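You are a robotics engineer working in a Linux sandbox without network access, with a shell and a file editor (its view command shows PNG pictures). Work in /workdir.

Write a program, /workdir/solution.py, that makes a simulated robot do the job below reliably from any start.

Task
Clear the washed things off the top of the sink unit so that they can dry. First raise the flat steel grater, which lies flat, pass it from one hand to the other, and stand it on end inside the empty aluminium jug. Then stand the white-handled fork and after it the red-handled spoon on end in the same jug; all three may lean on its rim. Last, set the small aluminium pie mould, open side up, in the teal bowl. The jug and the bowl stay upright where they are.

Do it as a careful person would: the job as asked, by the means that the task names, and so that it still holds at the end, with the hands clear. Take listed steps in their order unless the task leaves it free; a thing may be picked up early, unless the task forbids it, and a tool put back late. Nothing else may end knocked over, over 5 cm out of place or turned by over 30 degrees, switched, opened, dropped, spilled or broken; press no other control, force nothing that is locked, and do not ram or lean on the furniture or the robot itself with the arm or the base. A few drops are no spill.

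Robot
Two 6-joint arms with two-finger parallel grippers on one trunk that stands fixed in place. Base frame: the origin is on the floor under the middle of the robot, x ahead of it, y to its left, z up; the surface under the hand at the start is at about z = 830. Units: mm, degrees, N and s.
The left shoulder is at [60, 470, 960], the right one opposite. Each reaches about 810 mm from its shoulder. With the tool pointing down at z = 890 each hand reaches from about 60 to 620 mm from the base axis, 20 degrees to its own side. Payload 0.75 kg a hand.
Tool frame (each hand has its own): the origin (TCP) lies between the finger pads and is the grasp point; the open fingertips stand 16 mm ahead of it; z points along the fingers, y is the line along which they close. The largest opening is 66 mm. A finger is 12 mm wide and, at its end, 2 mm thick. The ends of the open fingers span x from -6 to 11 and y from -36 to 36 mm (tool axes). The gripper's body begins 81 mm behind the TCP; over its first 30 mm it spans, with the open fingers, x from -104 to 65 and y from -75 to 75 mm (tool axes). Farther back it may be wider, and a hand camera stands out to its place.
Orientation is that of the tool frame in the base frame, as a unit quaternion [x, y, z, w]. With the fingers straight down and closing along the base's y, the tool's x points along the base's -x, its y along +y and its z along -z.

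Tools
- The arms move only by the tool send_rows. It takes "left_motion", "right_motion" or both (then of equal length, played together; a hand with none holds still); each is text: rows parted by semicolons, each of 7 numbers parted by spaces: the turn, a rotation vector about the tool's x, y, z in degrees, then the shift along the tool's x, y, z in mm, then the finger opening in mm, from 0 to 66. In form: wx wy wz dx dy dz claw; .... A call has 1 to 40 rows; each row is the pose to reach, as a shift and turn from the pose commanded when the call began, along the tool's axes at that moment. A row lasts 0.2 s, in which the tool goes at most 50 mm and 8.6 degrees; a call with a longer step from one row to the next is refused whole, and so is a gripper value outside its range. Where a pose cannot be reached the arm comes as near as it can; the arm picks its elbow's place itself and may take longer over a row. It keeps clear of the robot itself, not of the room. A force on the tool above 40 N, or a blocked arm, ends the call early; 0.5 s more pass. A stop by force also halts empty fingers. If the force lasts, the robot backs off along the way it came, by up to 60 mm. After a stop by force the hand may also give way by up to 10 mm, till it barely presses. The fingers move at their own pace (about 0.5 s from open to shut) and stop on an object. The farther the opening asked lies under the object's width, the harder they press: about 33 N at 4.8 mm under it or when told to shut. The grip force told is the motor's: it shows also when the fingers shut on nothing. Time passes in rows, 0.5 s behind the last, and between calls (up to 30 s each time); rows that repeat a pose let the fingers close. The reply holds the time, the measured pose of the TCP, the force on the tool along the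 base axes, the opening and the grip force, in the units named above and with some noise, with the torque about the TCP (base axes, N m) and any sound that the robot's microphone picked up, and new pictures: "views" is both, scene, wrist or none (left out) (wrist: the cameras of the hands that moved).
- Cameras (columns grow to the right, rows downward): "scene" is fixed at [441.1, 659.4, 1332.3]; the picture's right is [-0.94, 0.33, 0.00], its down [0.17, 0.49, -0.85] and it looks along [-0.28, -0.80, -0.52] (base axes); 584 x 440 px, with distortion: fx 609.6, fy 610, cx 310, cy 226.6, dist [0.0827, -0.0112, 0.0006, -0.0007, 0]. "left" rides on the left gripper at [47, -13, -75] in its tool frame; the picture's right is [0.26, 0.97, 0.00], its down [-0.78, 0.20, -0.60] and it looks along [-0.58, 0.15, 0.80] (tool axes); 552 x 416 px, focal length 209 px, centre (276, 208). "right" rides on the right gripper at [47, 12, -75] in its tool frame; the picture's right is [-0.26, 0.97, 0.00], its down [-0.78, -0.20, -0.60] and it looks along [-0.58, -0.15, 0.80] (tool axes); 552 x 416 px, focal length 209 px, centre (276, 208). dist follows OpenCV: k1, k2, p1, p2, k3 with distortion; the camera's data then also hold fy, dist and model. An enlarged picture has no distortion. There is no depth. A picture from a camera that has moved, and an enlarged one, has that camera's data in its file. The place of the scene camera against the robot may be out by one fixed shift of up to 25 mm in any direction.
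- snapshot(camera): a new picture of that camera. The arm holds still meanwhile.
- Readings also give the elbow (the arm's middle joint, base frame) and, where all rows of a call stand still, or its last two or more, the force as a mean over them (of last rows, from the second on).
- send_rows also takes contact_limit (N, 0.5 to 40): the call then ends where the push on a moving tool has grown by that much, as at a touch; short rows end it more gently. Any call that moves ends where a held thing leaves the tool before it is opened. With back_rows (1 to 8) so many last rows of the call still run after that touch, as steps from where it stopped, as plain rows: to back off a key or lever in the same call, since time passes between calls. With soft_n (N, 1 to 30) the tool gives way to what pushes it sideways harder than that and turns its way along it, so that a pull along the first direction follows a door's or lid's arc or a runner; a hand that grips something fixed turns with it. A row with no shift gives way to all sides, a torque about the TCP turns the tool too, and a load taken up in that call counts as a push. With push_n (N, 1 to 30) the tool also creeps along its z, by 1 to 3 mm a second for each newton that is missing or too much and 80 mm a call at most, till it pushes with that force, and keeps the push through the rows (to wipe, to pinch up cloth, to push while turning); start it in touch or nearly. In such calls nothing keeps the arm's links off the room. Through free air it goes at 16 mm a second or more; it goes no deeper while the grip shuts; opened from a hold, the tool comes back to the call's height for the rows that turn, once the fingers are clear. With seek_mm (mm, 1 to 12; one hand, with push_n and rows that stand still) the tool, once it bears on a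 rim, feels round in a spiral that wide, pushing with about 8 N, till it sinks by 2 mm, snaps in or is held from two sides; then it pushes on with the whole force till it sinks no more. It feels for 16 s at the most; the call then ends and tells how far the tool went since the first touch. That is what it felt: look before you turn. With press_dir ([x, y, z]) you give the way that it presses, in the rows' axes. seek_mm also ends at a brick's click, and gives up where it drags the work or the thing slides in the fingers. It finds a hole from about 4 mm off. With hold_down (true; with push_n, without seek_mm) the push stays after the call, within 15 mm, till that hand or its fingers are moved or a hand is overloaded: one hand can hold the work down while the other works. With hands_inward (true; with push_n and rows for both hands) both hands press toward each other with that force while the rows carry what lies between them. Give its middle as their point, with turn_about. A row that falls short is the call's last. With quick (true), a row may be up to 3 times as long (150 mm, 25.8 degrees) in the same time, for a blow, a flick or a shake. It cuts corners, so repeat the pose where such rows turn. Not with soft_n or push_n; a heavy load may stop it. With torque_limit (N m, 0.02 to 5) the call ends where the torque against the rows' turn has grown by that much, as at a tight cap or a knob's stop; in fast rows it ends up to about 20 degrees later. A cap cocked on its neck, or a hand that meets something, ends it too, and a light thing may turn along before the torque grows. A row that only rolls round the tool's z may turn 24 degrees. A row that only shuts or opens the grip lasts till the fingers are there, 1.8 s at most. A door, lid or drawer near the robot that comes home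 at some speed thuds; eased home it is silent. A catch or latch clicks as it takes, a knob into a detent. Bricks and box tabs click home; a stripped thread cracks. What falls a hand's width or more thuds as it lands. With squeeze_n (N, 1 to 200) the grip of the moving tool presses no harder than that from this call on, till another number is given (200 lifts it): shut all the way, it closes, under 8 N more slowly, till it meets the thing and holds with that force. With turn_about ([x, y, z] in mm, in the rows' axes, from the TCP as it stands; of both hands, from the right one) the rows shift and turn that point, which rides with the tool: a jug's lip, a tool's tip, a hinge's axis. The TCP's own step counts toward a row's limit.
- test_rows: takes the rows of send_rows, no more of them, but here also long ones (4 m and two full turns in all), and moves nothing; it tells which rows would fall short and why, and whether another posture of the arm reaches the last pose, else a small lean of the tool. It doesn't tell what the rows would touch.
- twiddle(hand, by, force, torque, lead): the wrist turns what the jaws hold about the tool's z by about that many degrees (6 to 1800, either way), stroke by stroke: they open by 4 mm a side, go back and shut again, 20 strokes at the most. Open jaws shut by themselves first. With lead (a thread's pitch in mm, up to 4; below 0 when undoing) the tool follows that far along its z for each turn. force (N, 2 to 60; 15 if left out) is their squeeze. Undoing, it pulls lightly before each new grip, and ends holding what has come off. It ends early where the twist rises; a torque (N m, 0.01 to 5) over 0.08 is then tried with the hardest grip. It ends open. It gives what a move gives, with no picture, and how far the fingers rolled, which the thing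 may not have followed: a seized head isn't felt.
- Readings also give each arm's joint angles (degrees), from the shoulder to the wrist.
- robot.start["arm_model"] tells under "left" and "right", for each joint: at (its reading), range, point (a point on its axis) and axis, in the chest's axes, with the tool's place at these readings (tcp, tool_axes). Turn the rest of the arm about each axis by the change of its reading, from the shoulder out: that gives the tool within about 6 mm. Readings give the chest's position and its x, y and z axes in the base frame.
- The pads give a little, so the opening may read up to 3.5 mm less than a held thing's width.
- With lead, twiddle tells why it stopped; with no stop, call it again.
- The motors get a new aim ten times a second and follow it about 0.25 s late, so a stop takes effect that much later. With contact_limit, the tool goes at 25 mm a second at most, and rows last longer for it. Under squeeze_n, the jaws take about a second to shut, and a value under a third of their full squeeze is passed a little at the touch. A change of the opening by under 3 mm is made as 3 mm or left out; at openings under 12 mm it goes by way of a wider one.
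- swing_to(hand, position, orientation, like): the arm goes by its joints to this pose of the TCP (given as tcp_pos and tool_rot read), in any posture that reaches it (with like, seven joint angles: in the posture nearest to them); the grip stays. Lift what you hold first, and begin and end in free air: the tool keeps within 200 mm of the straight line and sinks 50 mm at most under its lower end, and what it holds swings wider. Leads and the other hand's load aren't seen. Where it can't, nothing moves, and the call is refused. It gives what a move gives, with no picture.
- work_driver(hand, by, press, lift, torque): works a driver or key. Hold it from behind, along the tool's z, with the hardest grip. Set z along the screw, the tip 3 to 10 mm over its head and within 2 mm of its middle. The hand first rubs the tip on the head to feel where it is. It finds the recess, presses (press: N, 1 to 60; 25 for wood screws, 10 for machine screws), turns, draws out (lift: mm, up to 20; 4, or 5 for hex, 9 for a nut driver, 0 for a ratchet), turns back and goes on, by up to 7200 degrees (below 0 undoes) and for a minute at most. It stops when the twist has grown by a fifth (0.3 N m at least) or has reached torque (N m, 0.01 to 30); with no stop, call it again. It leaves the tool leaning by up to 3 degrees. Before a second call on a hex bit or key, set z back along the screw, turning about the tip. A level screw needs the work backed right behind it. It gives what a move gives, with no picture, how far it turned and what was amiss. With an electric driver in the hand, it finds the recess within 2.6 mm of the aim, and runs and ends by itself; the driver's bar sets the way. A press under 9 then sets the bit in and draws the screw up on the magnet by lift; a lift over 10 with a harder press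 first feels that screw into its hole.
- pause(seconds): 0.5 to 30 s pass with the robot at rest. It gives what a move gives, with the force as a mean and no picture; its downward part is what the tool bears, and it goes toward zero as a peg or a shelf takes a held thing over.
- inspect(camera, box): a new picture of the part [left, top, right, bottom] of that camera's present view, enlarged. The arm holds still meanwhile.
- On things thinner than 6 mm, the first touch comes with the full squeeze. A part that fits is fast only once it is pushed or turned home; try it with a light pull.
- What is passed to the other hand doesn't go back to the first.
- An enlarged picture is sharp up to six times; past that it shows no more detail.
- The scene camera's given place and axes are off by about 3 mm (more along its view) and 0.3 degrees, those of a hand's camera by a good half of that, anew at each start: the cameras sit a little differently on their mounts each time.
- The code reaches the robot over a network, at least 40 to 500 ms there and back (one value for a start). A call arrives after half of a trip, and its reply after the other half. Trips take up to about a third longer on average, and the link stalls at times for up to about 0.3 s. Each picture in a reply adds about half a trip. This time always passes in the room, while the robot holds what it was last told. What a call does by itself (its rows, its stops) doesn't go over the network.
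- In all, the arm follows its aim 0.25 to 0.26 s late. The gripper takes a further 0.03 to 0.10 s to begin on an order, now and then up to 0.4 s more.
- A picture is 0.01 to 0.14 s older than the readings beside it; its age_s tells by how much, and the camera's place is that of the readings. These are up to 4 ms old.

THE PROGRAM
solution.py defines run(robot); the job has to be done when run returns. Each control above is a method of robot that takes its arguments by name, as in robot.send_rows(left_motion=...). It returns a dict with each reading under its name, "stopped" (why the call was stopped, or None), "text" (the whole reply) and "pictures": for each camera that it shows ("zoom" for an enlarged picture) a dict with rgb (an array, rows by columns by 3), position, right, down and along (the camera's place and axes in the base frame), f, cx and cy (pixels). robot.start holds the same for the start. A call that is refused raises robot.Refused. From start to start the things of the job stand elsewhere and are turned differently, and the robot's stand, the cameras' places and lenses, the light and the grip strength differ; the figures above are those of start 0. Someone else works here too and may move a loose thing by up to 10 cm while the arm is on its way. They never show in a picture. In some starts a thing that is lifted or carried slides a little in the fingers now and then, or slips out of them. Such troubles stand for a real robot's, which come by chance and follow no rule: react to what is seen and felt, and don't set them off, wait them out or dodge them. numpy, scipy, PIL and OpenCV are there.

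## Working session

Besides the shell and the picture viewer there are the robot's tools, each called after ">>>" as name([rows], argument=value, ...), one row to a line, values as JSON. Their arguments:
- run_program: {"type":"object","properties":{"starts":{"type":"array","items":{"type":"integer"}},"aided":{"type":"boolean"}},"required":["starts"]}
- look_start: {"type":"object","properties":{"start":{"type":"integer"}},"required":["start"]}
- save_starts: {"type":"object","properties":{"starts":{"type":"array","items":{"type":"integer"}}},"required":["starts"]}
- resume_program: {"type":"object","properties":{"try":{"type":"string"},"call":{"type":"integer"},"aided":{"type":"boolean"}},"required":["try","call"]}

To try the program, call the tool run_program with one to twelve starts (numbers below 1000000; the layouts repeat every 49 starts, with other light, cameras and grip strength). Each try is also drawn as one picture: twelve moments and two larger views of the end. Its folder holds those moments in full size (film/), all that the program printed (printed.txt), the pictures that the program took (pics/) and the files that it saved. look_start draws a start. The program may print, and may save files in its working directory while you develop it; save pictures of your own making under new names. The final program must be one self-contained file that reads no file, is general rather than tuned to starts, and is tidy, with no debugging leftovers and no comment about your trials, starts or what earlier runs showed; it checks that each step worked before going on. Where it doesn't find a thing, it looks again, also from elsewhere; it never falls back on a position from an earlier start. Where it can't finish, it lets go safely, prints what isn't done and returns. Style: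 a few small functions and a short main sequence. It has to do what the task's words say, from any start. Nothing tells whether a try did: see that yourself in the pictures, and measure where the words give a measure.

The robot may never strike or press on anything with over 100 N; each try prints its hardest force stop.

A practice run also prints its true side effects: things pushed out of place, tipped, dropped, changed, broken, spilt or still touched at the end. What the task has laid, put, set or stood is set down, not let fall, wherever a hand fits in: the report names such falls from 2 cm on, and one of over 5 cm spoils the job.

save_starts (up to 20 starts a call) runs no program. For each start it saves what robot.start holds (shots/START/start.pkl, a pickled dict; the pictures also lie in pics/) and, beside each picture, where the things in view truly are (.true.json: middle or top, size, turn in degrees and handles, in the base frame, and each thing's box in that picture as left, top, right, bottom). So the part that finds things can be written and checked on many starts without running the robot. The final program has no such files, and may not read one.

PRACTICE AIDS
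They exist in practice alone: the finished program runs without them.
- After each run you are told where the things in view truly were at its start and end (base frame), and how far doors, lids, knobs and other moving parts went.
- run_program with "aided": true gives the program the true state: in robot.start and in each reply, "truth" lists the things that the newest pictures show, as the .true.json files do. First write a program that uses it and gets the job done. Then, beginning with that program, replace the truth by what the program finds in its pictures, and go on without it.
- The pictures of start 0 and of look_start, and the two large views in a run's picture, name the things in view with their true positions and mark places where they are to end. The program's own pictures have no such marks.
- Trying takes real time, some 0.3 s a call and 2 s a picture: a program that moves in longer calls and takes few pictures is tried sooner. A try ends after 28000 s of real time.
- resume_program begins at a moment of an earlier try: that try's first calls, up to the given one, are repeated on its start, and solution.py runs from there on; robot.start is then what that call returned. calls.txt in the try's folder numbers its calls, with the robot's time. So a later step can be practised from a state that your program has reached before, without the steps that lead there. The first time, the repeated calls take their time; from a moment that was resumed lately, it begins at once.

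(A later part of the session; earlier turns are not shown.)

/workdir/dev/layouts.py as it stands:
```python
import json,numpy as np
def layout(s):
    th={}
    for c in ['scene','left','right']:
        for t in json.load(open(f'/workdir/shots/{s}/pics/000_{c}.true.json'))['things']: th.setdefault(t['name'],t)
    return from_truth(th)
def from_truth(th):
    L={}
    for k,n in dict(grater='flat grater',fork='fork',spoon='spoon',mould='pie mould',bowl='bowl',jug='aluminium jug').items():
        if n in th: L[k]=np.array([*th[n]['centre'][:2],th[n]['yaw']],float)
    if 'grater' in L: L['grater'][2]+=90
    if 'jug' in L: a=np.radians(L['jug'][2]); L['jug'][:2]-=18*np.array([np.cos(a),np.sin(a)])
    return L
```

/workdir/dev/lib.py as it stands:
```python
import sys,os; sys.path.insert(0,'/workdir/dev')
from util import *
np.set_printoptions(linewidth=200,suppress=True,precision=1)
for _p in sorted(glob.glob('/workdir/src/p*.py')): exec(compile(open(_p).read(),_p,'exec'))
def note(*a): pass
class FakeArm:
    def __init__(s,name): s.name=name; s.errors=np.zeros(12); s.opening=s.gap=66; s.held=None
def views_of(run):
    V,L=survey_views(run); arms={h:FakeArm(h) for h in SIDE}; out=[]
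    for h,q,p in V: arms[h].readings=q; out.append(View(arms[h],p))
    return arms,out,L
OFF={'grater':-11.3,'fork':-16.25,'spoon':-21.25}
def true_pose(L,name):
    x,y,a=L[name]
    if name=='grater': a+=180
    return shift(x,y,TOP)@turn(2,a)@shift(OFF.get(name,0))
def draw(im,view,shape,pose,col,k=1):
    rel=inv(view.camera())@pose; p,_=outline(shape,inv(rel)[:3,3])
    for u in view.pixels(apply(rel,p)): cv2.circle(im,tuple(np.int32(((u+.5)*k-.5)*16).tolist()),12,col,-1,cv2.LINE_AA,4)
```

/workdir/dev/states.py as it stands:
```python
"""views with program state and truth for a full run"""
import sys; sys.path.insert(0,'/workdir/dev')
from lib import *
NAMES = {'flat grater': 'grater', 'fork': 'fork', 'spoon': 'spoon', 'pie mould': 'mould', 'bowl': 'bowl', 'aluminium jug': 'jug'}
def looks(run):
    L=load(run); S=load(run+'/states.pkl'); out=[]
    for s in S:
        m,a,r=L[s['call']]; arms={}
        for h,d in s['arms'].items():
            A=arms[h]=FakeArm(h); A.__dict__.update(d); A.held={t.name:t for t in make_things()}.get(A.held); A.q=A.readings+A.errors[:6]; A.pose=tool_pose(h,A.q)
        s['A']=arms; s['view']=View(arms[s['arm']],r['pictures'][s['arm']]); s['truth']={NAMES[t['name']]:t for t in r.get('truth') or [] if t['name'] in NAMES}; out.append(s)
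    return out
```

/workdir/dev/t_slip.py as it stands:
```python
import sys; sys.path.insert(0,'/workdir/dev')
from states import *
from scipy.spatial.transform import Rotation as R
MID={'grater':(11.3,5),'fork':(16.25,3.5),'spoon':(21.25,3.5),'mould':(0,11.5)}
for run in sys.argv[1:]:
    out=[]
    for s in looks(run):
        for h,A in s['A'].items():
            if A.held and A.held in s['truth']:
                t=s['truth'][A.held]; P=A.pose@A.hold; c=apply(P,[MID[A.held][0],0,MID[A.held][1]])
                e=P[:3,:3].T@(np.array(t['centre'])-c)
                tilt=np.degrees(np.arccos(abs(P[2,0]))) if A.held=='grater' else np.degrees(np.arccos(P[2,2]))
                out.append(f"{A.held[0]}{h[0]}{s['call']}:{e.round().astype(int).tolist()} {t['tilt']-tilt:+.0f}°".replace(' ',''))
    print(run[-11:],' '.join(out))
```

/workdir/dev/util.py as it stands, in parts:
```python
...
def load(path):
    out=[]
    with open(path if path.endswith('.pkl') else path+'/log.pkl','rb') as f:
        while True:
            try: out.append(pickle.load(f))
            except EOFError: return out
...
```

>>> run_program(starts=[6,7,9,10,12,13,14,16], aided=true)

```text
start 6: the program ran to its end; ended at 642 s after 196 calls; force stops 0; side effects: none; picture: runs/013_start6/film.png
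truly, at the start (base frame, mm): flat grater middle [418.0, 80.0, 835.0], turned -90.0 degrees; caneco top [357.0, -25.0, 834.0], turned -28.0 degrees; fork middle [342.0, 157.0, 833.0], turned 4.0 degrees; spoon middle [330.0, -145.0, 834.0], turned -178.0 degrees; pie mould middle [269.0, -254.0, 842.0], turned 170.0 degrees; bowl middle [298.0, -434.0, 855.0], turned -97.0 degrees; aluminium jug middle [373.0, -33.0, 888.0], turned -28.0 degrees; pepper jar middle [530.0, -280.0, 1155.0], turned -100.0 degrees; kettle switch middle [486.0, -2.0, 868.0], turned to 0.0 degrees (shut 0.0, open 14.0); paprika jar middle [530.0, -180.0, 1175.0], turned -160.0 degrees; lid middle [530.0, -220.0, 965.0], turned -160.0 degrees; palm jar middle [530.0, -350.0, 1150.0], turned -40.0 degrees; lid middle [410.0, -260.0, 856.0], turned -90.0 degrees; kettle lid middle [595.0, 13.0, 1045.0], turned to -0.0 degrees (shut 0.0, open 82.0); lid middle [530.0, -335.0, 955.0], turned -100.0 degrees; food tub middle [410.0, -260.0, 844.0], turned -90.0 degrees
truly, at the end (base frame, mm): flat grater middle [324.0, -34.0, 912.0], turned -61.0 degrees; caneco top [338.0, -26.0, 834.0], turned -14.0 degrees; fork middle [332.0, -30.0, 917.0], turned 3.0 degrees; spoon middle [356.0, -36.0, 909.0], turned 86.0 degrees; pie mould middle [299.0, -436.0, 846.0], turned -122.0 degrees; bowl middle [295.0, -437.0, 855.0], turned -97.0 degrees; cumin jar middle [530.0, -430.0, 1145.0], turned 20.0 degrees; palm jar middle [530.0, -350.0, 1150.0], turned -40.0 degrees; pepper jar middle [530.0, -280.0, 1155.0], turned -100.0 degrees; lid middle [530.0, -445.0, 975.0], turned -40.0 degrees; lid middle [530.0, -335.0, 955.0], turned -100.0 degrees; lid middle [410.0, -260.0, 856.0], turned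 -90.0 degrees; food tub middle [410.0, -260.0, 844.0], turned -90.0 degrees; lid middle [530.0, -220.0, 965.0], turned -160.0 degrees; paprika jar middle [530.0, -180.0, 1175.0], turned -160.0 degrees; pasta jar middle [530.0, -445.0, 904.0], turned -40.0 degrees
truly, parts that move: kettle switch turns from 0 (shut) to 14 (open) degrees: 0 at the start, 0 to 0 on the way, 0 at the end; kettle lid turns from 0 (shut) to 82 (open) degrees: -0 at the start, -0 to -0 on the way, -0 at the end; kitchen tap lever turns from 0 (shut) to 90 (open) degrees: 0 at the start, 0 to 0 on the way, 0 at the end; top black drawer slides from 0 (shut) to 336 (open) mm: 0 at the start, 0 to 0 on the way, 0 at the end
Trouble: the spoon slipped out of the right hand
Trouble: the spoon caught on something
Trouble: the spoon caught on something
All put away.

start 7: the program ran to its end; ended at 452 s after 155 calls; force stops 0; side effects: none; picture: runs/013_start7/film.png
truly, at the start (base frame, mm): flat grater middle [418.0, 80.0, 835.0], turned -90.0 degrees; caneco top [383.0, -50.0, 834.0], turned 136.0 degrees; fork middle [341.0, 177.0, 833.0], turned -166.0 degrees; spoon middle [336.0, -170.0, 834.0], turned 0.0 degrees; pie mould middle [263.0, -267.0, 842.0], turned 17.0 degrees; bowl middle [317.0, -469.0, 855.0], turned 61.0 degrees; aluminium jug middle [370.0, -37.0, 888.0], turned 136.0 degrees; palm jar middle [530.0, -350.0, 1150.0], turned -40.0 degrees; kettle switch middle [486.0, -2.0, 868.0], turned to 0.0 degrees (shut 0.0, open 14.0); cumin jar middle [530.0, -430.0, 1145.0], turned 20.0 degrees; pepper jar middle [530.0, -280.0, 1155.0], turned -100.0 degrees; kettle lid middle [595.0, 13.0, 1045.0], turned to -0.0 degrees (shut 0.0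, open 82.0); kettle middle [585.0, -13.0, 944.0], turned -110.0 degrees; paprika jar middle [530.0, -180.0, 1175.0], turned -160.0 degrees; lid middle [530.0, -335.0, 955.0], turned -100.0 degrees; lid middle [530.0, -445.0, 975.0], turned -40.0 degrees
truly, at the end (base frame, mm): flat grater middle [407.0, -47.0, 915.0], turned -86.0 degrees; caneco top [383.0, -50.0, 834.0], turned 136.0 degrees; fork middle [354.0, -31.0, 924.0], turned -30.0 degrees; spoon middle [371.0, -81.0, 918.0], turned 74.0 degrees; pie mould middle [314.0, -475.0, 846.0], turned -148.0 degrees; bowl middle [316.0, -469.0, 855.0], turned 60.0 degrees; cumin jar middle [530.0, -430.0, 1145.0], turned 20.0 degrees; palm jar middle [530.0, -350.0, 1150.0], turned -40.0 degrees; pepper jar middle [530.0, -280.0, 1155.0], turned -100.0 degrees; lid middle [530.0, -445.0, 975.0], turned -40.0 degrees; lid middle [530.0, -335.0, 955.0], turned -100.0 degrees; lid middle [410.0, -260.0, 856.0], turned -90.0 degrees; food tub middle [410.0, -260.0, 844.0], turned -90.0 degrees; paprika jar middle [530.0, -180.0, 1175.0], turned -160.0 degrees; lid middle [530.0, -220.0, 965.0], turned -160.0 degrees; pasta jar middle [530.0, -445.0, 904.0], turned -40.0 degrees
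truly, parts that move: kettle switch turns from 0 (shut) to 14 (open) degrees: 0 at the start, 0 to 0 on the way, 0 at the end; kettle lid turns from 0 (shut) to 82 (open) degrees: -0 at the start, -0 to -0 on the way, -0 at the end; top black drawer slides from 0 (shut) to 336 (open) mm: 0 at the start, 0 to 0 on the way, 0 at the end
All put away.

start 9: the program ran to its end; ended at 459 s after 157 calls; force stops 0; side effects: none; picture: runs/013_start9/film.png
truly, at the start (base frame, mm): flat grater middle [468.0, 30.0, 835.0], turned -90.0 degrees; fork middle [312.0, 137.0, 833.0], turned -77.0 degrees; spoon middle [411.0, -215.0, 834.0], turned 2.0 degrees; pie mould middle [330.0, -346.0, 842.0], turned 127.0 degrees; bowl middle [370.0, -518.0, 855.0], turned 171.0 degrees; pepper jar middle [580.0, -330.0, 1155.0], turned -100.0 degrees; palm jar middle [580.0, -400.0, 1150.0], turned -40.0 degrees; cumin jar middle [580.0, -480.0, 1145.0], turned 20.0 degrees; paprika jar middle [580.0, -230.0, 1175.0], turned -160.0 degrees; kitchen tap lever middle [700.0, 531.0, 1029.0], turned to 0.0 degrees (shut 0.0, open 90.0); lid middle [460.0, -310.0, 856.0], turned -90.0 degrees; lid middle [580.0, -385.0, 955.0], turned -100.0 degrees; lid middle [580.0, -270.0, 965.0], turned -160.0 degrees; food tub middle [460.0, -310.0, 844.0], turned -90.0 degrees; lid middle [580.0, -495.0, 975.0], turned -40.0 degrees; soap dispenser pump middle [720.0, 720.0, 988.0], slid to -0.0 (shut 0.0, open 13.0)
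truly, at the end (base frame, mm): flat grater middle [402.0, -85.0, 915.0], turned -83.0 degrees; caneco top [378.0, -88.0, 834.0], turned -131.0 degrees; fork middle [350.0, -71.0, 924.0], turned 149.0 degrees; spoon middle [367.0, -120.0, 919.0], turned 72.0 degrees; pie mould middle [370.0, -519.0, 846.0], turned -17.0 degrees; bowl middle [371.0, -517.0, 855.0], turned 171.0 degrees; palm jar middle [580.0, -400.0, 1150.0], turned -40.0 degrees; pepper jar middle [580.0, -330.0, 1155.0], turned -100.0 degrees; lid middle [460.0, -310.0, 856.0], turned -90.0 degrees; cumin jar middle [580.0, -480.0, 1145.0], turned 20.0 degrees; food tub middle [460.0, -310.0, 844.0], turned -90.0 degrees; lid middle [580.0, -385.0, 955.0], turned -100.0 degrees; lid middle [580.0, -495.0, 975.0], turned -40.0 degrees; paprika jar middle [580.0, -230.0, 1175.0], turned -160.0 degrees; lid middle [580.0, -270.0, 965.0], turned -160.0 degrees; guava jar middle [580.0, -385.0, 894.0], turned -100.0 degrees
truly, parts that move: kitchen tap lever turns from 0 (shut) to 90 (open) degrees: 0 at the start, 0 to 0 on the way, 0 at the end; soap dispenser pump slides from 0 (shut) to 13 (open) mm: -0 at the start, -0 to -0 on the way, -0 at the end; kettle lid turns from 0 (shut) to 82 (open) degrees: -0 at the start, -0 to -0 on the way, -0 at the end; kettle switch turns from 0 (shut) to 14 (open) degrees: 0 at the start, 0 to 0 on the way, 0 at the end; top black drawer slides from 0 (shut) to 336 (open) mm: 0 at the start, 0 to 0 on the way, 0 at the end; sink cupboard right door turns from 0 (shut) to 95 (open) degrees: 0 at the start, 0 to 0 on the way, 0 at the end
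All put away.

start 10: the program ran to its end; ended at 484 s after 155 calls; force stops 0; side effects: none; picture: runs/013_start10/film.png
truly, at the start (base frame, mm): flat grater middle [418.0, 80.0, 835.0], turned -90.0 degrees; caneco top [365.0, -27.0, 834.0], turned -102.0 degrees; fork middle [369.0, 159.0, 833.0], turned -179.0 degrees; spoon middle [353.0, -166.0, 834.0], turned 4.0 degrees; pie mould middle [273.0, -284.0, 842.0], turned 98.0 degrees; bowl middle [382.0, -425.0, 855.0], turned -100.0 degrees; aluminium jug middle [361.0, -45.0, 888.0], turned -102.0 degrees; pepper jar middle [530.0, -280.0, 1155.0], turned -100.0 degrees; palm jar middle [530.0, -350.0, 1150.0], turned -40.0 degrees; paprika jar middle [530.0, -180.0, 1175.0], turned -160.0 degrees; cumin jar middle [530.0, -430.0, 1145.0], turned 20.0 degrees; kettle switch middle [486.0, -2.0, 868.0], turned to 0.0 degrees (shut 0.0, open 14.0); lid middle [530.0, -220.0, 965.0], turned -160.0 degrees; lid middle [530.0, -335.0, 955.0], turned -100.0 degrees; lid middle [410.0, -260.0, 856.0], turned -90.0 degrees; lid middle [530.0, -445.0, 975.0], turned -40.0 degrees
truly, at the end (base frame, mm): flat grater middle [385.0, -24.0, 915.0], turned -84.0 degrees; caneco top [361.0, -27.0, 834.0], turned -103.0 degrees; fork middle [333.0, -12.0, 922.0], turned -22.0 degrees; spoon middle [351.0, -59.0, 919.0], turned 76.0 degrees; pie mould middle [383.0, -426.0, 846.0], turned 146.0 degrees; bowl middle [376.0, -426.0, 855.0], turned -96.0 degrees; cumin jar middle [530.0, -430.0, 1145.0], turned 20.0 degrees; palm jar middle [530.0, -350.0, 1150.0], turned -40.0 degrees; pepper jar middle [530.0, -280.0, 1155.0], turned -100.0 degrees; lid middle [530.0, -445.0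, 975.0], turned -40.0 degrees; lid middle [530.0, -335.0, 955.0], turned -100.0 degrees; lid middle [410.0, -260.0, 856.0], turned -90.0 degrees; food tub middle [410.0, -260.0, 844.0], turned -90.0 degrees; paprika jar middle [530.0, -180.0, 1175.0], turned -160.0 degrees; lid middle [530.0, -220.0, 965.0], turned -160.0 degrees; guava jar middle [530.0, -335.0, 894.0], turned -100.0 degrees
truly, parts that move: kettle switch turns from 0 (shut) to 14 (open) degrees: 0 at the start, 0 to 0 on the way, 0 at the end; kettle lid turns from 0 (shut) to 82 (open) degrees: -0 at the start, -0 to -0 on the way, -0 at the end; top black drawer slides from 0 (shut) to 336 (open) mm: 0 at the start, 0 to 0 on the way, 0 at the end
All put away.

start 12: the program ran to its end; ended at 446 s after 160 calls; force stops 0; side effects: none; picture: runs/013_start12/film.png
truly, at the start (base frame, mm): flat grater middle [418.0, 80.0, 835.0], turned -90.0 degrees; caneco top [321.0, -62.0, 834.0], turned 13.0 degrees; fork middle [284.0, 170.0, 833.0], turned -75.0 degrees; spoon middle [338.0, -183.0, 834.0], turned 0.0 degrees; pie mould middle [293.0, -246.0, 842.0], turned -1.0 degrees; bowl middle [357.0, -472.0, 855.0], turned 53.0 degrees; aluminium jug middle [339.0, -58.0, 888.0], turned 13.0 degrees; palm jar middle [530.0, -350.0, 1150.0], turned -40.0 degrees; kettle switch middle [486.0, -2.0, 868.0], turned to 0.0 degrees (shut 0.0, open 14.0); pepper jar middle [530.0, -280.0, 1155.0], turned -100.0 degrees; cumin jar middle [530.0, -430.0, 1145.0], turned 20.0 degrees; kettle lid middle [595.0, 13.0, 1045.0], turned to -0.0 degrees (shut 0.0, open 82.0); lid middle [530.0, -335.0, 955.0], turned -100.0 degrees; paprika jar middle [530.0, -180.0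, 1175.0], turned -160.0 degrees; kettle middle [585.0, -13.0, 944.0], turned -110.0 degrees; lid middle [530.0, -445.0, 975.0], turned -40.0 degrees
truly, at the end (base frame, mm): flat grater middle [344.0, -61.0, 915.0], turned -90.0 degrees; caneco top [321.0, -62.0, 834.0], turned 13.0 degrees; fork middle [302.0, -34.0, 924.0], turned -56.0 degrees; spoon middle [292.0, -78.0, 919.0], turned 27.0 degrees; pie mould middle [355.0, -470.0, 846.0], turned -61.0 degrees; bowl middle [354.0, -470.0, 855.0], turned 53.0 degrees; cumin jar middle [530.0, -430.0, 1145.0], turned 20.0 degrees; palm jar middle [530.0, -350.0, 1150.0], turned -40.0 degrees; pepper jar middle [530.0, -280.0, 1155.0], turned -100.0 degrees; lid middle [530.0, -445.0, 975.0], turned -40.0 degrees; lid middle [530.0, -335.0, 955.0], turned -100.0 degrees; lid middle [410.0, -260.0, 856.0], turned -90.0 degrees; food tub middle [410.0, -260.0, 844.0], turned -90.0 degrees; paprika jar middle [530.0, -180.0, 1175.0], turned -160.0 degrees; lid middle [530.0, -220.0, 965.0], turned -160.0 degrees; guava jar middle [530.0, -335.0, 894.0], turned -100.0 degrees
truly, parts that move: kettle switch turns from 0 (shut) to 14 (open) degrees: 0 at the start, 0 to 0 on the way, 0 at the end; kettle lid turns from 0 (shut) to 82 (open) degrees: -0 at the start, -0 to -0 on the way, -0 at the end; kitchen tap lever turns from 0 (shut) to 90 (open) degrees: 0 at the start, 0 to 0 on the way, 0 at the end; top black drawer slides from 0 (shut) to 336 (open) mm: 0 at the start, 0 to 0 on the way, 0 at the end
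Trouble: the right arm was stopped in row 18 (right hand): the arm was blocked (upper arm on something outside); the commanded pose is now the measured one
All put away.

start 13: the program ran to its end; ended at 443 s after 157 calls; force stops 0; side effects: none; picture: runs/013_start13/film.png
truly, at the start (base frame, mm): flat grater middle [418.0, 30.0, 835.0], turned -90.0 degrees; fork middle [361.0, 142.0, 833.0], turned 162.0 degrees; spoon middle [336.0, -220.0, 834.0], turned 0.0 degrees; pie mould middle [296.0, -288.0, 842.0], turned 15.0 degrees; bowl middle [277.0, -450.0, 855.0], turned 88.0 degrees; aluminium jug middle [298.0, -121.0, 888.0], turned -157.0 degrees; palm jar middle [530.0, -400.0, 1150.0], turned -40.0 degrees; pepper jar middle [530.0, -330.0, 1155.0], turned -100.0 degrees; cumin jar middle [530.0, -480.0, 1145.0], turned 20.0 degrees; kettle switch middle [486.0, -52.0, 868.0], turned to 0.0 degrees (shut 0.0, open 14.0); paprika jar middle [530.0, -230.0, 1175.0], turned -160.0 degrees; lid middle [530.0, -385.0, 955.0], turned -100.0 degrees; lid middle [530.0, -270.0, 965.0], turned -160.0 degrees; lid middle [530.0, -495.0, 975.0], turned -40.0 degrees; lid middle [410.0, -310.0, 856.0], turned -90.0 degrees; kettle lid middle [595.0, -37.0, 1045.0], turned to -0.0 degrees (shut 0.0, open 82.0)
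truly, at the end (base frame, mm): flat grater middle [338.0, -120.0, 916.0], turned -97.0 degrees; caneco top [315.0, -114.0, 834.0], turned -157.0 degrees; fork middle [288.0, -101.0, 921.0], turned -21.0 degrees; spoon middle [301.0, -144.0, 918.0], turned 66.0 degrees; pie mould middle [283.0, -446.0, 846.0], turned 0.0 degrees; bowl middle [278.0, -448.0, 855.0], turned 87.0 degrees; palm jar middle [530.0, -400.0, 1150.0], turned -40.0 degrees; pepper jar middle [530.0, -330.0, 1155.0], turned -100.0 degrees; cumin jar middle [530.0, -480.0, 1145.0], turned 20.0 degrees; lid middle [410.0, -310.0, 856.0], turned -90.0 degrees; lid middle [530.0, -385.0, 955.0], turned -100.0 degrees; lid middle [530.0, -495.0, 975.0], turned -40.0 degrees; food tub middle [410.0, -310.0, 844.0], turned -90.0 degrees; paprika jar middle [530.0, -230.0, 1175.0], turned -160.0 degrees; lid middle [530.0, -270.0, 965.0], turned -160.0 degrees; guava jar middle [530.0, -385.0, 894.0], turned -100.0 degrees
truly, parts that move: kettle switch turns from 0 (shut) to 14 (open) degrees: 0 at the start, 0 to 0 on the way, 0 at the end; kettle lid turns from 0 (shut) to 82 (open) degrees: -0 at the start, -0 to -0 on the way, -0 at the end; top black drawer slides from 0 (shut) to 336 (open) mm: 0 at the start, 0 to 0 on the way, 0 at the end
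All put away.

start 14: the program ran to its end; ended at 507 s after 173 calls; force stops 0; side effects: none; picture: runs/013_start14/film.png
truly, at the start (base frame, mm): flat grater middle [468.0, 80.0, 835.0], turned -90.0 degrees; fork middle [419.0, 148.0, 833.0], turned 3.0 degrees; spoon middle [368.0, -176.0, 834.0], turned -3.0 degrees; pie mould middle [354.0, -279.0, 842.0], turned -8.0 degrees; bowl middle [332.0, -395.0, 855.0], turned -173.0 degrees; pepper jar middle [580.0, -280.0, 1155.0], turned -100.0 degrees; palm jar middle [580.0, -350.0, 1150.0], turned -40.0 degrees; cumin jar middle [580.0, -430.0, 1145.0], turned 20.0 degrees; lid middle [580.0, -335.0, 955.0], turned -100.0 degrees; lid middle [460.0, -260.0, 856.0], turned -90.0 degrees; paprika jar middle [580.0, -180.0, 1175.0], turned -160.0 degrees; lid middle [580.0, -220.0, 965.0], turned -160.0 degrees; lid middle [580.0, -445.0, 975.0], turned -40.0 degrees; food tub middle [460.0, -260.0, 844.0], turned -90.0 degrees; guava jar middle [580.0, -335.0, 894.0], turned -100.0 degrees; aluminium jug middle [358.0, -89.0, 888.0], turned -180.0 degrees
truly, at the end (base frame, mm): flat grater middle [394.0, -93.0, 914.0], turned -125.0 degrees; caneco top [376.0, -83.0, 834.0], turned -180.0 degrees; fork middle [346.0, -69.0, 923.0], turned -19.0 degrees; spoon middle [349.0, -106.0, 920.0], turned 33.0 degrees; pie mould middle [330.0, -395.0, 846.0], turned -68.0 degrees; bowl middle [330.0, -396.0, 855.0], turned -173.0 degrees; cumin jar middle [580.0, -430.0, 1145.0], turned 20.0 degrees; palm jar middle [580.0, -350.0, 1150.0], turned -40.0 degrees; pepper jar middle [580.0, -280.0, 1155.0], turned -100.0 degrees; lid middle [580.0, -445.0, 975.0], turned -40.0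 degrees; lid middle [460.0, -260.0, 856.0], turned -90.0 degrees; lid middle [580.0, -335.0, 955.0], turned -100.0 degrees; food tub middle [460.0, -260.0, 844.0], turned -90.0 degrees; lid middle [580.0, -220.0, 965.0], turned -160.0 degrees; paprika jar middle [580.0, -180.0, 1175.0], turned -160.0 degrees; guava jar middle [580.0, -335.0, 894.0], turned -100.0 degrees
truly, parts that move: kettle lid turns from 0 (shut) to 82 (open) degrees: -0 at the start, -0 to -0 on the way, -0 at the end; kettle switch turns from 0 (shut) to 14 (open) degrees: 0 at the start, 0 to 0 on the way, 0 at the end; top black drawer slides from 0 (shut) to 336 (open) mm: 0 at the start, 0 to 0 on the way, 0 at the end
Trouble: the right hand missed the spoon
Trouble: the spoon is not where it should be
All put away.

start 16: the program ran to its end; ended at 454 s after 155 calls; force stops 0; side effects: none; picture: runs/013_start16/film.png
truly, at the start (base frame, mm): flat grater middle [418.0, 30.0, 835.0], turned -90.0 degrees; fork middle [290.0, 77.0, 833.0], turned -94.0 degrees; spoon middle [336.0, -220.0, 834.0], turned 0.0 degrees; pie mould middle [270.0, -290.0, 842.0], turned -88.0 degrees; bowl middle [306.0, -512.0, 855.0], turned -108.0 degrees; palm jar middle [530.0, -400.0, 1150.0], turned -40.0 degrees; pepper jar middle [530.0, -330.0, 1155.0], turned -100.0 degrees; cumin jar middle [530.0, -480.0, 1145.0], turned 20.0 degrees; lid middle [530.0, -385.0, 955.0], turned -100.0 degrees; lid middle [410.0, -310.0, 856.0], turned -90.0 degrees; lid middle [530.0, -270.0, 965.0], turned -160.0 degrees; paprika jar middle [530.0, -230.0, 1175.0], turned -160.0 degrees; food tub middle [410.0, -310.0, 844.0], turned -90.0 degrees; lid middle [530.0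, -495.0, 975.0], turned -40.0 degrees; guava jar middle [530.0, -385.0, 894.0], turned -100.0 degrees; aluminium jug middle [350.0, -130.0, 888.0], turned -171.0 degrees
truly, at the end (base frame, mm): flat grater middle [391.0, -135.0, 915.0], turned -108.0 degrees; caneco top [368.0, -126.0, 834.0], turned -171.0 degrees; fork middle [339.0, -111.0, 923.0], turned -37.0 degrees; spoon middle [359.0, -136.0, 906.0], turned -114.0 degrees; pie mould middle [307.0, -512.0, 846.0], turned 132.0 degrees; bowl middle [308.0, -512.0, 855.0], turned -109.0 degrees; palm jar middle [530.0, -400.0, 1150.0], turned -40.0 degrees; pepper jar middle [530.0, -330.0, 1155.0], turned -100.0 degrees; cumin jar middle [530.0, -480.0, 1145.0], turned 20.0 degrees; lid middle [410.0, -310.0, 856.0], turned -90.0 degrees; lid middle [530.0, -385.0, 955.0], turned -100.0 degrees; lid middle [530.0, -495.0, 975.0], turned -40.0 degrees; food tub middle [410.0, -310.0, 844.0], turned -90.0 degrees; paprika jar middle [530.0, -230.0, 1175.0], turned -160.0 degrees; lid middle [530.0, -270.0, 965.0], turned -160.0 degrees; guava jar middle [530.0, -385.0, 894.0], turned -100.0 degrees
truly, parts that move: kettle lid turns from 0 (shut) to 82 (open) degrees: -0 at the start, -0 to -0 on the way, -0 at the end; kettle switch turns from 0 (shut) to 14 (open) degrees: 0 at the start, 0 to 0 on the way, 0 at the end; top black drawer slides from 0 (shut) to 336 (open) mm: 0 at the start, 0 to 0 on the way, 0 at the end
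All put away.
```

```bash
cd /workdir; grep -vE "cheapest|true (board|bowl|mould)" runs/013_start6/log.txt | sed 's/  true //; s/age [0-9]* //; s/\.0,/,/g; s/\.0\]/]/g' | cut -c1-135 | sed -n '14,110p'
```

```text
[38 t156] grater [414, 82, 870] yaw -90.0 tilt 89 z [863, 878] est-true [6.6, 5.4, 1.6]
[42 t178] grater [321, 72, 1013] yaw -1.0 tilt 1 z [931, 1096] est-true [7.2, 6, 1.9]
[45 t187] gap grater 45.0
[49 t196] grater [322, 74, 1014] yaw -1.0 tilt 1 z [932, 1096] est-true [6.2, 4, 0.9]
[57 t230] confirm jug 9.6 9.9 [-1.8, -0.1, 0.2]
[57 t230] jug [373, -33, 888] yaw -28.0 tilt 0 z [830, 945] est-true [6, 4.6, 0]
[57 t230] grater [366, -22, 1061] yaw -91.0 tilt 10 z [979, 1143] est-true [8.5, 4.2, 1.1]
[57 t230] null 15.8
[58 t234] step 30 [2.4, -4.8, -2.1]
[59 t236] step 18 [0.6, -1, -3]
[60 t238] step 10 [0.4, 1.3, 2.7]
[61 t240] step 4 [0.8, -0.6, -0.1]
[62 t242] step -2 [0.7, 0.2, 5.4]
[64 t244] grater [381, -24, 916] yaw -91.0 tilt 4 z [834, 999] est-true [4.5, 4.7, 2.6]
[71 t266] change grater 75.9
[71 t266] grater [342, -24, 911] yaw -91.0 tilt 23 z [834, 989] est-true [43.5, 4.7, 7.6]
[71 t266] jug [373, -33, 888] yaw -28.0 tilt 0 z [830, 945] est-true [6, 4.6, 0]
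[73 t277] pick left [177.3, 0, 31.3, -52, 0, 16.1] [0, 0, 0, 0, 0, 0]
[76 t289] confirm fork 10.0 7.2 [1.2, -0.8, 0.2]
[76 t289] fork [342, 157, 833] yaw 4.0 tilt 0 z [830, 837] est-true [3.5, 6.5, 1]
[78 t294] confirm fork 10.0 6.7 [-0.2, -0.3, -0.5]
[78 t294] fork [342, 157, 833] yaw 4.0 tilt 0 z [830, 837] est-true [4.7, 5.7, 1]
[79 t298] touch [0.1, 0, 2.5]
[81 t302] gap fork 10.8
[83 t304] fork [341, 158, 878] yaw 4.0 tilt 0 z [874, 882] est-true [4.7, 5.9, 0.7]
[89 t328] confirm jug 8.7 8.2 [1.5, 2, 0.1]
[89 t328] jug [373, -33, 888] yaw -28.0 tilt 0 z [830, 945] est-true [6, 4.6, 0]
[89 t328] fork [336, -12, 1069] yaw -33.0 tilt 101 z [977, 1160] est-true [6.3, 5.7, -0.9]
[89 t328] null 9.6
[90 t333] step 30 [0.4, 0.4, 1.3]
[91 t335] step 18 [0.7, -0.1, -0.2]
[92 t337] step 10 [1.1, -0.1, 2.4]
[93 t339] step 4 [0.1, -0.1, 6.6]
[95 t340] fork [336, -15, 940] yaw -30.0 tilt 110 z [851, 1028] est-true [-1.1, 10.9, -4]
[100 t358] change fork 47.8
[100 t358] fork [349, -15, 915] yaw -26.0 tilt 119 z [832, 998] est-true [-14.1, 10.9, 21]
[100 t358] jug [371, -34, 888] yaw -28.0 tilt 0 z [830, 945] est-true [8, 5.6, 0]
[101 t365] pick right [0, 175, 0, -44, 0, 15.9] [-8, 0, 0, 0, 0, 0.8]
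[104 t378] confirm spoon 10.0 10.0 [-4.8, 1.1, -4.3]
[104 t378] spoon [330, -145, 834] yaw -178.0 tilt 0 z [830, 837] est-true [8.6, 4.7, 0]
[106 t383] confirm spoon 10.0 10.0 [-0.8, -0.9, -3.1]
[106 t383] spoon [330, -145, 834] yaw -178.0 tilt 0 z [830, 837] est-true [3.8, 5.8, 0]
[107 t386] touch [1.5, -0.3, 4.5]
[109 t390] gap spoon 10.8
[110 t394] STOPPED stopped in row 9 (right hand): the held thing left the tool; the commanded pose is now the measured one
[110 t394] TROUBLE the spoon slipped out of the right hand
[112 t394] jug [371, -34, 888] yaw -28.0 tilt 0 z [830, 945] est-true [8, 5.6, 0]
[112 t394] grater [344, -25, 909] yaw -90.0 tilt 27 z [834, 984] est-true [41.5, 5.7, 9.6]
[112 t394] fork [349, -15, 915] yaw -26.0 tilt 119 z [832, 998] est-true [-14.1, 10.9, 21]
[112 t394] spoon [328, -143, 834] yaw -178.0 tilt 0 z [830, 837] est-true [3.8, 1.1, 0]
[117 t409] find spoon [357.5, -138.2] [10, 10]
[119 t419] find spoon [360, -135.7] [10, 10] [10, 10]
[119 t419] spoon [328, -143, 834] yaw -178.0 tilt 0 z [830, 837] est-true [9.2, 3.4, 0]
[120 t426] pick right [179.8, 0, 7.9, -44, 0, 15.5] [-8, 0, 0, 0, 0, 0.8]
[123 t442] confirm spoon 10.0 8.1 [-0, 0.4, -0.3]
[123 t442] spoon [328, -143, 834] yaw -178.0 tilt 0 z [830, 837] est-true [9.2, 3.4, 0]
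[125 t446] confirm spoon 10.0 6.9 [-0.3, -0.3, -0.2]
[125 t446] spoon [328, -143, 834] yaw -178.0 tilt 0 z [830, 837] est-true [9.2, 3.8, 0]
[126 t450] touch [0.4, -1.2, 4.5]
[128 t454] gap spoon 10.8
[130 t457] spoon [327, -144, 869] yaw -179.0 tilt 8 z [860, 878] est-true [8.2, 3.5, 6.1]
[135 t479] confirm jug 8.3 7.8 [-2.1, 1.2, 0.1]
[135 t479] jug [371, -34, 888] yaw -28.0 tilt 0 z [830, 945] est-true [8, 5.6, 0]
[135 t479] spoon [344, -29, 1059] yaw 34.0 tilt 104 z [974, 1143] est-true [-1.6, -1.7, 2.2]
[135 t479] null 24.4
[136 t484] step 30 [1.7, -0.4, 1.3]
[137 t486] step 18 [-1, 0.7, 10.7]
[139 t492] TROUBLE the spoon caught on something
[141 t492] jug [371, -32, 888] yaw -27.0 tilt 0 z [830, 945] est-true [8, 3.6, 0]
[141 t492] grater [344, -24, 909] yaw -89.0 tilt 28 z [834, 984] est-true [41.5, 4.7, 9.6]
[141 t492] fork [346, -31, 916] yaw -1.0 tilt 118 z [832, 999] est-true [-11.1, 26.9, 20]
[141 t492] spoon [352, -28, 1050] yaw 27.0 tilt 113 z [969, 1131] est-true [-9.9, -5.4, -2.6]
[144 t498] confirm jug 7.8 7.4 [-2.2, -0, 0.1]
[144 t498] jug [371, -32, 888] yaw -27.0 tilt 0 z [830, 945] est-true [8, 3.6, 0]
[144 t498] spoon [353, -27, 1052] yaw 28.0 tilt 113 z [971, 1133] est-true [-10.9, -6.4, -4.6]
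[144 t498] null 2.0
[145 t503] step 30 [1.8, 0.5, 6.4]
[146 t505] step 18 [-0.5, 1.4, 10.3]
[148 t512] TROUBLE the spoon caught on something
[150 t512] jug [371, -32, 888] yaw -27.0 tilt 0 z [830, 945] est-true [8, 3.6, 0]
[150 t512] grater [344, -25, 909] yaw -89.0 tilt 28 z [834, 984] est-true [41.5, 5.7, 9.6]
[150 t512] fork [347, -30, 916] yaw -1.0 tilt 118 z [832, 999] est-true [-12.1, 25.9, 20]
[150 t512] spoon [354, -26, 1053] yaw 29.0 tilt 114 z [973, 1133] est-true [-11.2, -6.6, -3.2]
[156 t538] confirm jug 8.2 8.3 [-2.5, 0.1, 0.2]
[156 t538] jug [371, -32, 888] yaw -27.0 tilt 0 z [830, 945] est-true [8, 3.6, 0]
[156 t538] spoon [358, -26, 1064] yaw 89.0 tilt 115 z [985, 1143] est-true [6.5, -16.5, -1.9]
[156 t538] null 38.5
[157 t543] step 30 [2.1, 0.7, 2.7]
[158 t545] step 18 [0.5, -0.9, 0.1]
[159 t547] step 10 [-1.2, 0.8, -1]
[160 t549] step 4 [-1, -0.4, -1.6]
[161 t550] step -2 [0.5, -0.4, -0.6]
[162 t552] step -8 [0.9, -0.5, -0.2]
[164 t554] spoon [357, -34, 913] yaw 89.0 tilt 116 z [834, 992] est-true [6.8, -18.3, -2.2]
[170 t576] change spoon 74.4
[170 t576] spoon [356, -36, 909] yaw 86.0 tilt 121 z [832, 987] est-true [7.8, -16.3, 1.8]
[170 t576] jug [356, -30, 888] yaw -14.0 tilt 0 z [830, 945] est-true [23, 1.6, 0]
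```

```bash
cd /workdir; grep -n -B6 -A3 "STOPPED" runs/013_start12/log.txt | cut -c1-200; for r in runs/013_*; do echo -n "$r: "; grep -E "null|change" $r/log.txt | awk '{printf "%s %s; ", $3, $NF}'; echo; done; sed -i 's/A.held and A.held in/A.held and A.held.name in/; s/\[A.held\]/[A.held.name]/g; s/A.held==/A.held.name==/; s/A.held\[0\]/A.held.name[0]/' dev/t_slip.py; python3 dev/t_slip.py runs/013_*
```

```text
68-[104 t316]   true spoon age 0 [338.0, -183.0, 834.0] yaw 0.0 tilt 0 z [830.0, 837.0] est-true [-2.7, -0.6, 0.0]
69-[105 t319] touch [-1.1, 1.4, 1.6]
70-[107 t322] gap spoon 10.8
71-[109 t325]   true spoon age 0 [338.0, -183.0, 882.0] yaw 1.0 tilt 5 z [877.0, 887.0] est-true [-2.4, -0.5, 0.1]
72-[109 t325] cheapest stand the spoon in the jug 0.8
73-[109 t325] cheapest watch the jug 1.7
74:[113 t346] STOPPED stopped in row 18 (right hand): the arm was blocked (upper arm on something outside); the commanded pose is now the measured one
75-[113 t346] TROUBLE the right arm was stopped in row 18 (right hand): the arm was blocked (upper arm on something outside); the commanded pose is now the measured one
76-[115 t346]   true jug age 0 [338.0, -58.0, 888.0] yaw 13.0 tilt 0 z [830.0, 945.0] est-true [-4.7, -1.0, 0.0]
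77-[115 t346]   true bowl age 0 [357.0, -472.0, 855.0] yaw 53.0 tilt 0 z [830.0, 881.0] est-true [-5.6, 0.8, 0.0]
runs/013_start10: null 1.6; change 19.0; null 6.4; change 20.7; null 24.7; change 42.1; 
runs/013_start12: null 9.5; change 23.1; null 11.9; change 30.8; null 13.3; change 31.2; 
runs/013_start13: null 5.9; change 13.6; null 12.4; change 55.7; null 16.7; change 37.8; 
runs/013_start14: null 6.2; change 72.0; null 4.3; change 12.9; null 17.4; change 32.7; 
runs/013_start16: null 20.9; change 25.0; null 10.4; change 12.4; null 5.9; change 40.4; 
runs/013_start6: null 15.8; change 75.9; null 9.6; change 47.8; null 24.4; null 2.0; null 38.5; change 74.4; 
runs/013_start7: null 5.8; change 37.1; null 5.8; change 16.8; null 13.3; change 31.9; 
runs/013_start9: null 1.2; change 23.7; null 5.0; change 24.3; null 14.5; change 60.2; 
013_start10 gl37:[-2,5,-2]-0° gl42:[6,4,-5]+2° gr49:[7,7,-4]+2° gr52:[6,7,-2]+2° gr55:[6,5,-2]-2° gr63:[6,5,-2]-1° fl81:[-8,4,-1]-0° fl83:[-8,5,3]-0° fl86:[-1,2,-6]+0° fl94:[-1,3,-7]+0° sr111:[1,-5,0]-0° sr113:[2,-4,2]-0° sr117:[-3,4,2]-0° sr124:[1,3,2]-1° mr139:[0,-3,0]-0° mr142:[-3,-3,-1]-1° mr150:[6,-4,8]+8°
013_start12 gl37:[-14,2,-1]-1° gl42:[-10,2,4]-0° gr49:[-7,2,4]-0° gr52:[-8,2,4]-0° gr55:[-6,-2,2]-1° gr62:[-7,-1,2]+1° fl79:[-1,5,-1]-0° fl81:[0,6,2]-0° fl85:[-4,-3,-4]+1° fl93:[-3,-2,-5]+1° sr109:[2,1,0]-3° sr111:[3,2,3]-3° sr114:[-3,-1,-6]-2° sr115:[-3,0,-6]-2° sr117:[-3,0,-6]-2° sr120:[-3,1,-6]+1° sr128:[-3,3,-6]+0° mr144:[5,3,2]+3° mr147:[1,6,3]+2° mr155:[2,5,6]-1°
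013_start13 gl38:[0,1,-1]+1° gl42:[-3,-4,0]-1° gr49:[-5,-3,1]+0° gr52:[-6,-3,1]+0° gr57:[-5,2,-3]-0° gr64:[-4,0,-4]+1° fl82:[0,1,-2]-0° fl85:[-1,3,2]-0° fl88:[-1,4,2]+0° fl96:[-1,2,2]+0° sr113:[-5,-1,0]-4° sr115:[-4,0,2]-3° sr118:[-4,-5,0]-0° sr126:[-4,-3,-1]+1° mr141:[2,2,3]+4° mr144:[2,2,2]+4° mr152:[2,1,4]-1°
013_start14 gl36:[4,2,-3]-0° gl40:[-2,-1,-6]-0° gr47:[-4,0,-6]-0° gr50:[-3,0,-6]-0° gr54:[-4,0,-7]-2° gr61:[-4,0,-8]-1° fl78:[-1,-2,-1]+0° fl80:[0,-2,1]+0° fl84:[2,1,-1]-0° fl91:[2,2,0]-0° sr129:[0,-2,-2]-4° sr131:[1,-2,1]-4° sr134:[-1,-1,-1]-1° sr141:[5,0,3]-4° mr157:[0,1,2]-0° mr160:[1,2,2]-0° mr168:[1,2,2]-0°
013_start16 gl37:[-3,6,-2]-0° gl41:[-9,-6,-5]-0° gr48:[-11,-4,-4]+0° gr51:[-11,-3,-3]+0° gr56:[-10,6,-5]-0° gr62:[-10,5,-7]+0° fl79:[1,-4,-2]+0° fl81:[2,-3,0]-1° fl85:[-3,7,1]-0° fl93:[-3,7,2]-0° sr110:[-32,3,-4]-14° sr112:[-32,1,-1]-14° sr115:[-37,-5,0]-0° sr123:[-39,-4,0]-0° mr139:[-8,-3,1]-0° mr142:[8,-5,2]+0° mr150:[8,-5,4]-1°
/013_start6 gl38:[6,5,-3]+0° gl42:[-3,-7,-7]+1° gr49:[-3,-5,-6]+1° gr52:[-4,-5,-6]+1° gr57:[-3,4,-9]-0° gr64:[-4,5,-5]-6° fl83:[-5,-6,0]-1° fl85:[-4,-7,2]-1° fl89:[-1,8,3]+0° fl95:[-3,9,-6]+10° sr130:[8,4,-5]+0° sr132:[7,2,-2]+1° sr135:[2,-1,-1]+4° sr140:[0,0,-11]+14° sr141:[-1,0,-11]+14° sr143:[-3,-1,-12]+14° sr144:[-3,0,-13]+14° sr149:[-1,0,-13]+15° sr150:[-1,0,-13]+15° sr152:[-3,0,-15]+15° sr156:[1,-6,-16]+15° sr164:[1,-7,-18]+16° mr180:[-7,-5,5]+4° mr183:[-7,4,6]+7° mr191:[-7,5,6]+7°
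/013_start7 gl38:[2,8,0]+0° gl43:[2,1,-7]+0° gr50:[3,2,-7]+0° gr54:[2,2,-6]+0° gr58:[2,7,-6]-0° gr66:[3,7,-7]+1° fl83:[5,7,1]-0° fl85:[4,8,4]-0° fl88:[3,9,1]-0° fl95:[3,8,0]+0° sr110:[-8,-6,-1]-1° sr112:[-6,-5,1]-1° sr117:[-2,-3,7]-0° sr125:[-3,-4,6]+0° mr140:[-8,-5,1]+1° mr143:[21,-3,3]+15° mr150:[20,-3,3]+12°
/013_start9 gl36:[-1,-1,-3]+0° gl40:[-8,-7,-1]-0° gr47:[-8,-7,1]+1° gr50:[-9,-7,2]+1° gr55:[-10,-2,-10]+0° gr61:[-9,-2,-10]+0° fr80:[3,-7,0]-4° fr83:[4,-6,5]-4° fr87:[11,-2,4]+1° fr95:[11,-2,3]+0° sr113:[-9,2,0]-4° sr115:[-7,4,3]-3° sr118:[-4,-8,-2]+0° sr126:[-4,-7,-2]-0° mr141:[-3,3,2]+2° mr144:[3,-4,3]+2° mr152:[3,-5,3]+1°
```

```bash
cd /workdir; grep -E "true (spoon|jug)|spoon|step" runs/013_start16/log.txt | sed 's/  true //; s/age [0-9]* //; s/\.0,/,/g; s/\.0\]/]/g' | cut -c1-135 | tail -22 | grep -v jug; python3 - <<'EOF'
import sys; sys.path.insert(0,'/workdir/dev')
from lib import *
L=load('runs/013_start12')
for i in (109,112,113,116,119,120):
    m,a,r=L[i]
    if 'right_joint angles' in r: print(i,m,list(a),np.array(r['right_joint angles']),r['right_elbow'],r['right_tcp_pos'],r['right_ft_force'])
print(L[113][2]['text'][:900])
EOF
ls runs/013_start12/film; grep -h "true jug" runs/013_*/log.txt | grep "^\[2[0-9] " | awk '{print $(NF-2),$(NF-1)}' | tr '\n' ' '
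```

```text
[105 t327] spoon [336, -220, 834] yaw 0.0 tilt 0 z [830, 837] est-true [-28.7, 7, 0]
[108 t333] gap spoon 11.2
[110 t336] spoon [335, -220, 873] yaw 1.0 tilt 1 z [869, 878] est-true [-31.2, 1.4, 5.1]
[115 t360] spoon [358, -149, 1089] yaw -116.0 tilt 99 z [1003, 1175] est-true [7, 3.7, -36.5]
[116 t364] step 30 [0.4, 0.9, 3.1]
[117 t366] step 18 [-0.2, 0.4, -0.9]
[118 t368] step 10 [0.7, -0.3, -0.1]
[119 t369] step 4 [0.3, -0.4, 0.6]
[120 t370] step -2 [-0.1, -0.2, -1.8]
[121 t372] step -8 [-0.9, 0.5, 1.3]
[123 t373] spoon [356, -157, 950] yaw -114.0 tilt 100 z [864, 1036] est-true [6, 4.9, -38]
[129 t394] change spoon 40.4
[129 t394] spoon [359, -136, 906] yaw -114.0 tilt 125 z [834, 979] est-true [3, -16.1, 6]
[143 t430] step 30 [0.1, -0.9, 1.3]
[144 t432] step 18 [0.2, 0.6, 0.2]
[145 t433] step 10 [-1.1, 0, -1.5]
[146 t435] step 4 [1.2, 0.1, 1.6]
[147 t436] step -2 [-0.4, 0.1, -0]
[148 t438] step -8 [1.7, -0.9, 5.1]
112 send_rows ['right_motion'] [ 52.7 -25.4   0.  139.4 -85.7  43.1  19.6] [14.9, -530.1, 1256.9] [367.0, -291.5, 1066.1] [5.4, 11.9, 0.9]
113 send_rows ['right_motion'] [ 61.  -27.7   0.  138.7 -92.4  36.8 -23.8] [18.0, -545.7, 1253.0] [331.3, -226.5, 1092.8] [8.8, 2.6, -4.0]
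116 send_rows ['left_motion'] [ 60.8 -27.5   0.  138.7 -92.2  36.7 -24. ] [18.0, -544.9, 1254.2] [332.2, -227.2, 1091.1] [0.7, 1.7, -0.4]
119 send_rows ['right_motion'] [ 82.2 -11.9   0.  121.3 -95.3  50.3 -67.1] [60.1, -473.1, 1265.9] [266.5, -90.1, 1136.7] [0.1, -10.7, -1.4]
t: 345.9
left_tcp_pos: [257.5, -14.7, 1110.3]
left_tool_rot: [0.712, 0.605, 0.035, 0.355]
left_ft_force: [1.5, -5.4, 4.3]
left_moment: [0.3, 0.2, 0.14]
left_finger_gap: 66.0
left_gripper_force: 0.1
left_joint angles: [75.4, 8.9, 0.0, 78.8, -24.3, 57.4, -17.2]
left_elbow: [85.9, 368.0, 1247.2]
right_tcp_pos: [331.3, -226.5, 1092.8]
right_tool_rot: [0.77, -0.196, 0.484, -0.366]
right_ft_force: [8.8, 2.6, -4.0]
right_moment: [-0.12, -0.22, -0.31]
right_finger_gap: 10.8
right_gripper_force: 31.0
right_joint angles: [61.0, -27.7, 0.0, 138.7, -92.4, 36.8, -23.8]
right_elbow: [18.0, -545.7, 1253.0]
right joints allow a turn about the tool's z of: [200.0, -150.0]
the right upper arm leant on something, up to 44 N
chest position: [-0.1, 0.8, 959.9]
chest axes: [[1.0, 0.0001, 0.0002], [-0.0001, 1.0, -0.0009], [-0.0002, 0.0009, 1.0]]
hardest press of base, trunk or arm so far: 44 N
stops so far: 1

00_0s.png
01_25s.png
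02_47s.png
03_74s.png
04_126s.png
05_156s.png
06_185s.png
07_226s.png
08_266s.png
09_319s.png
10_382s.png
11_446s.png
[-2.9, 4.4, [-5.7, -1.0, [2.8, 0.8, [1.3, 0.0, [6.3, 3.1, [6.0, 4.6, [33.8, 2.8, [7.4, -2.4, 
```

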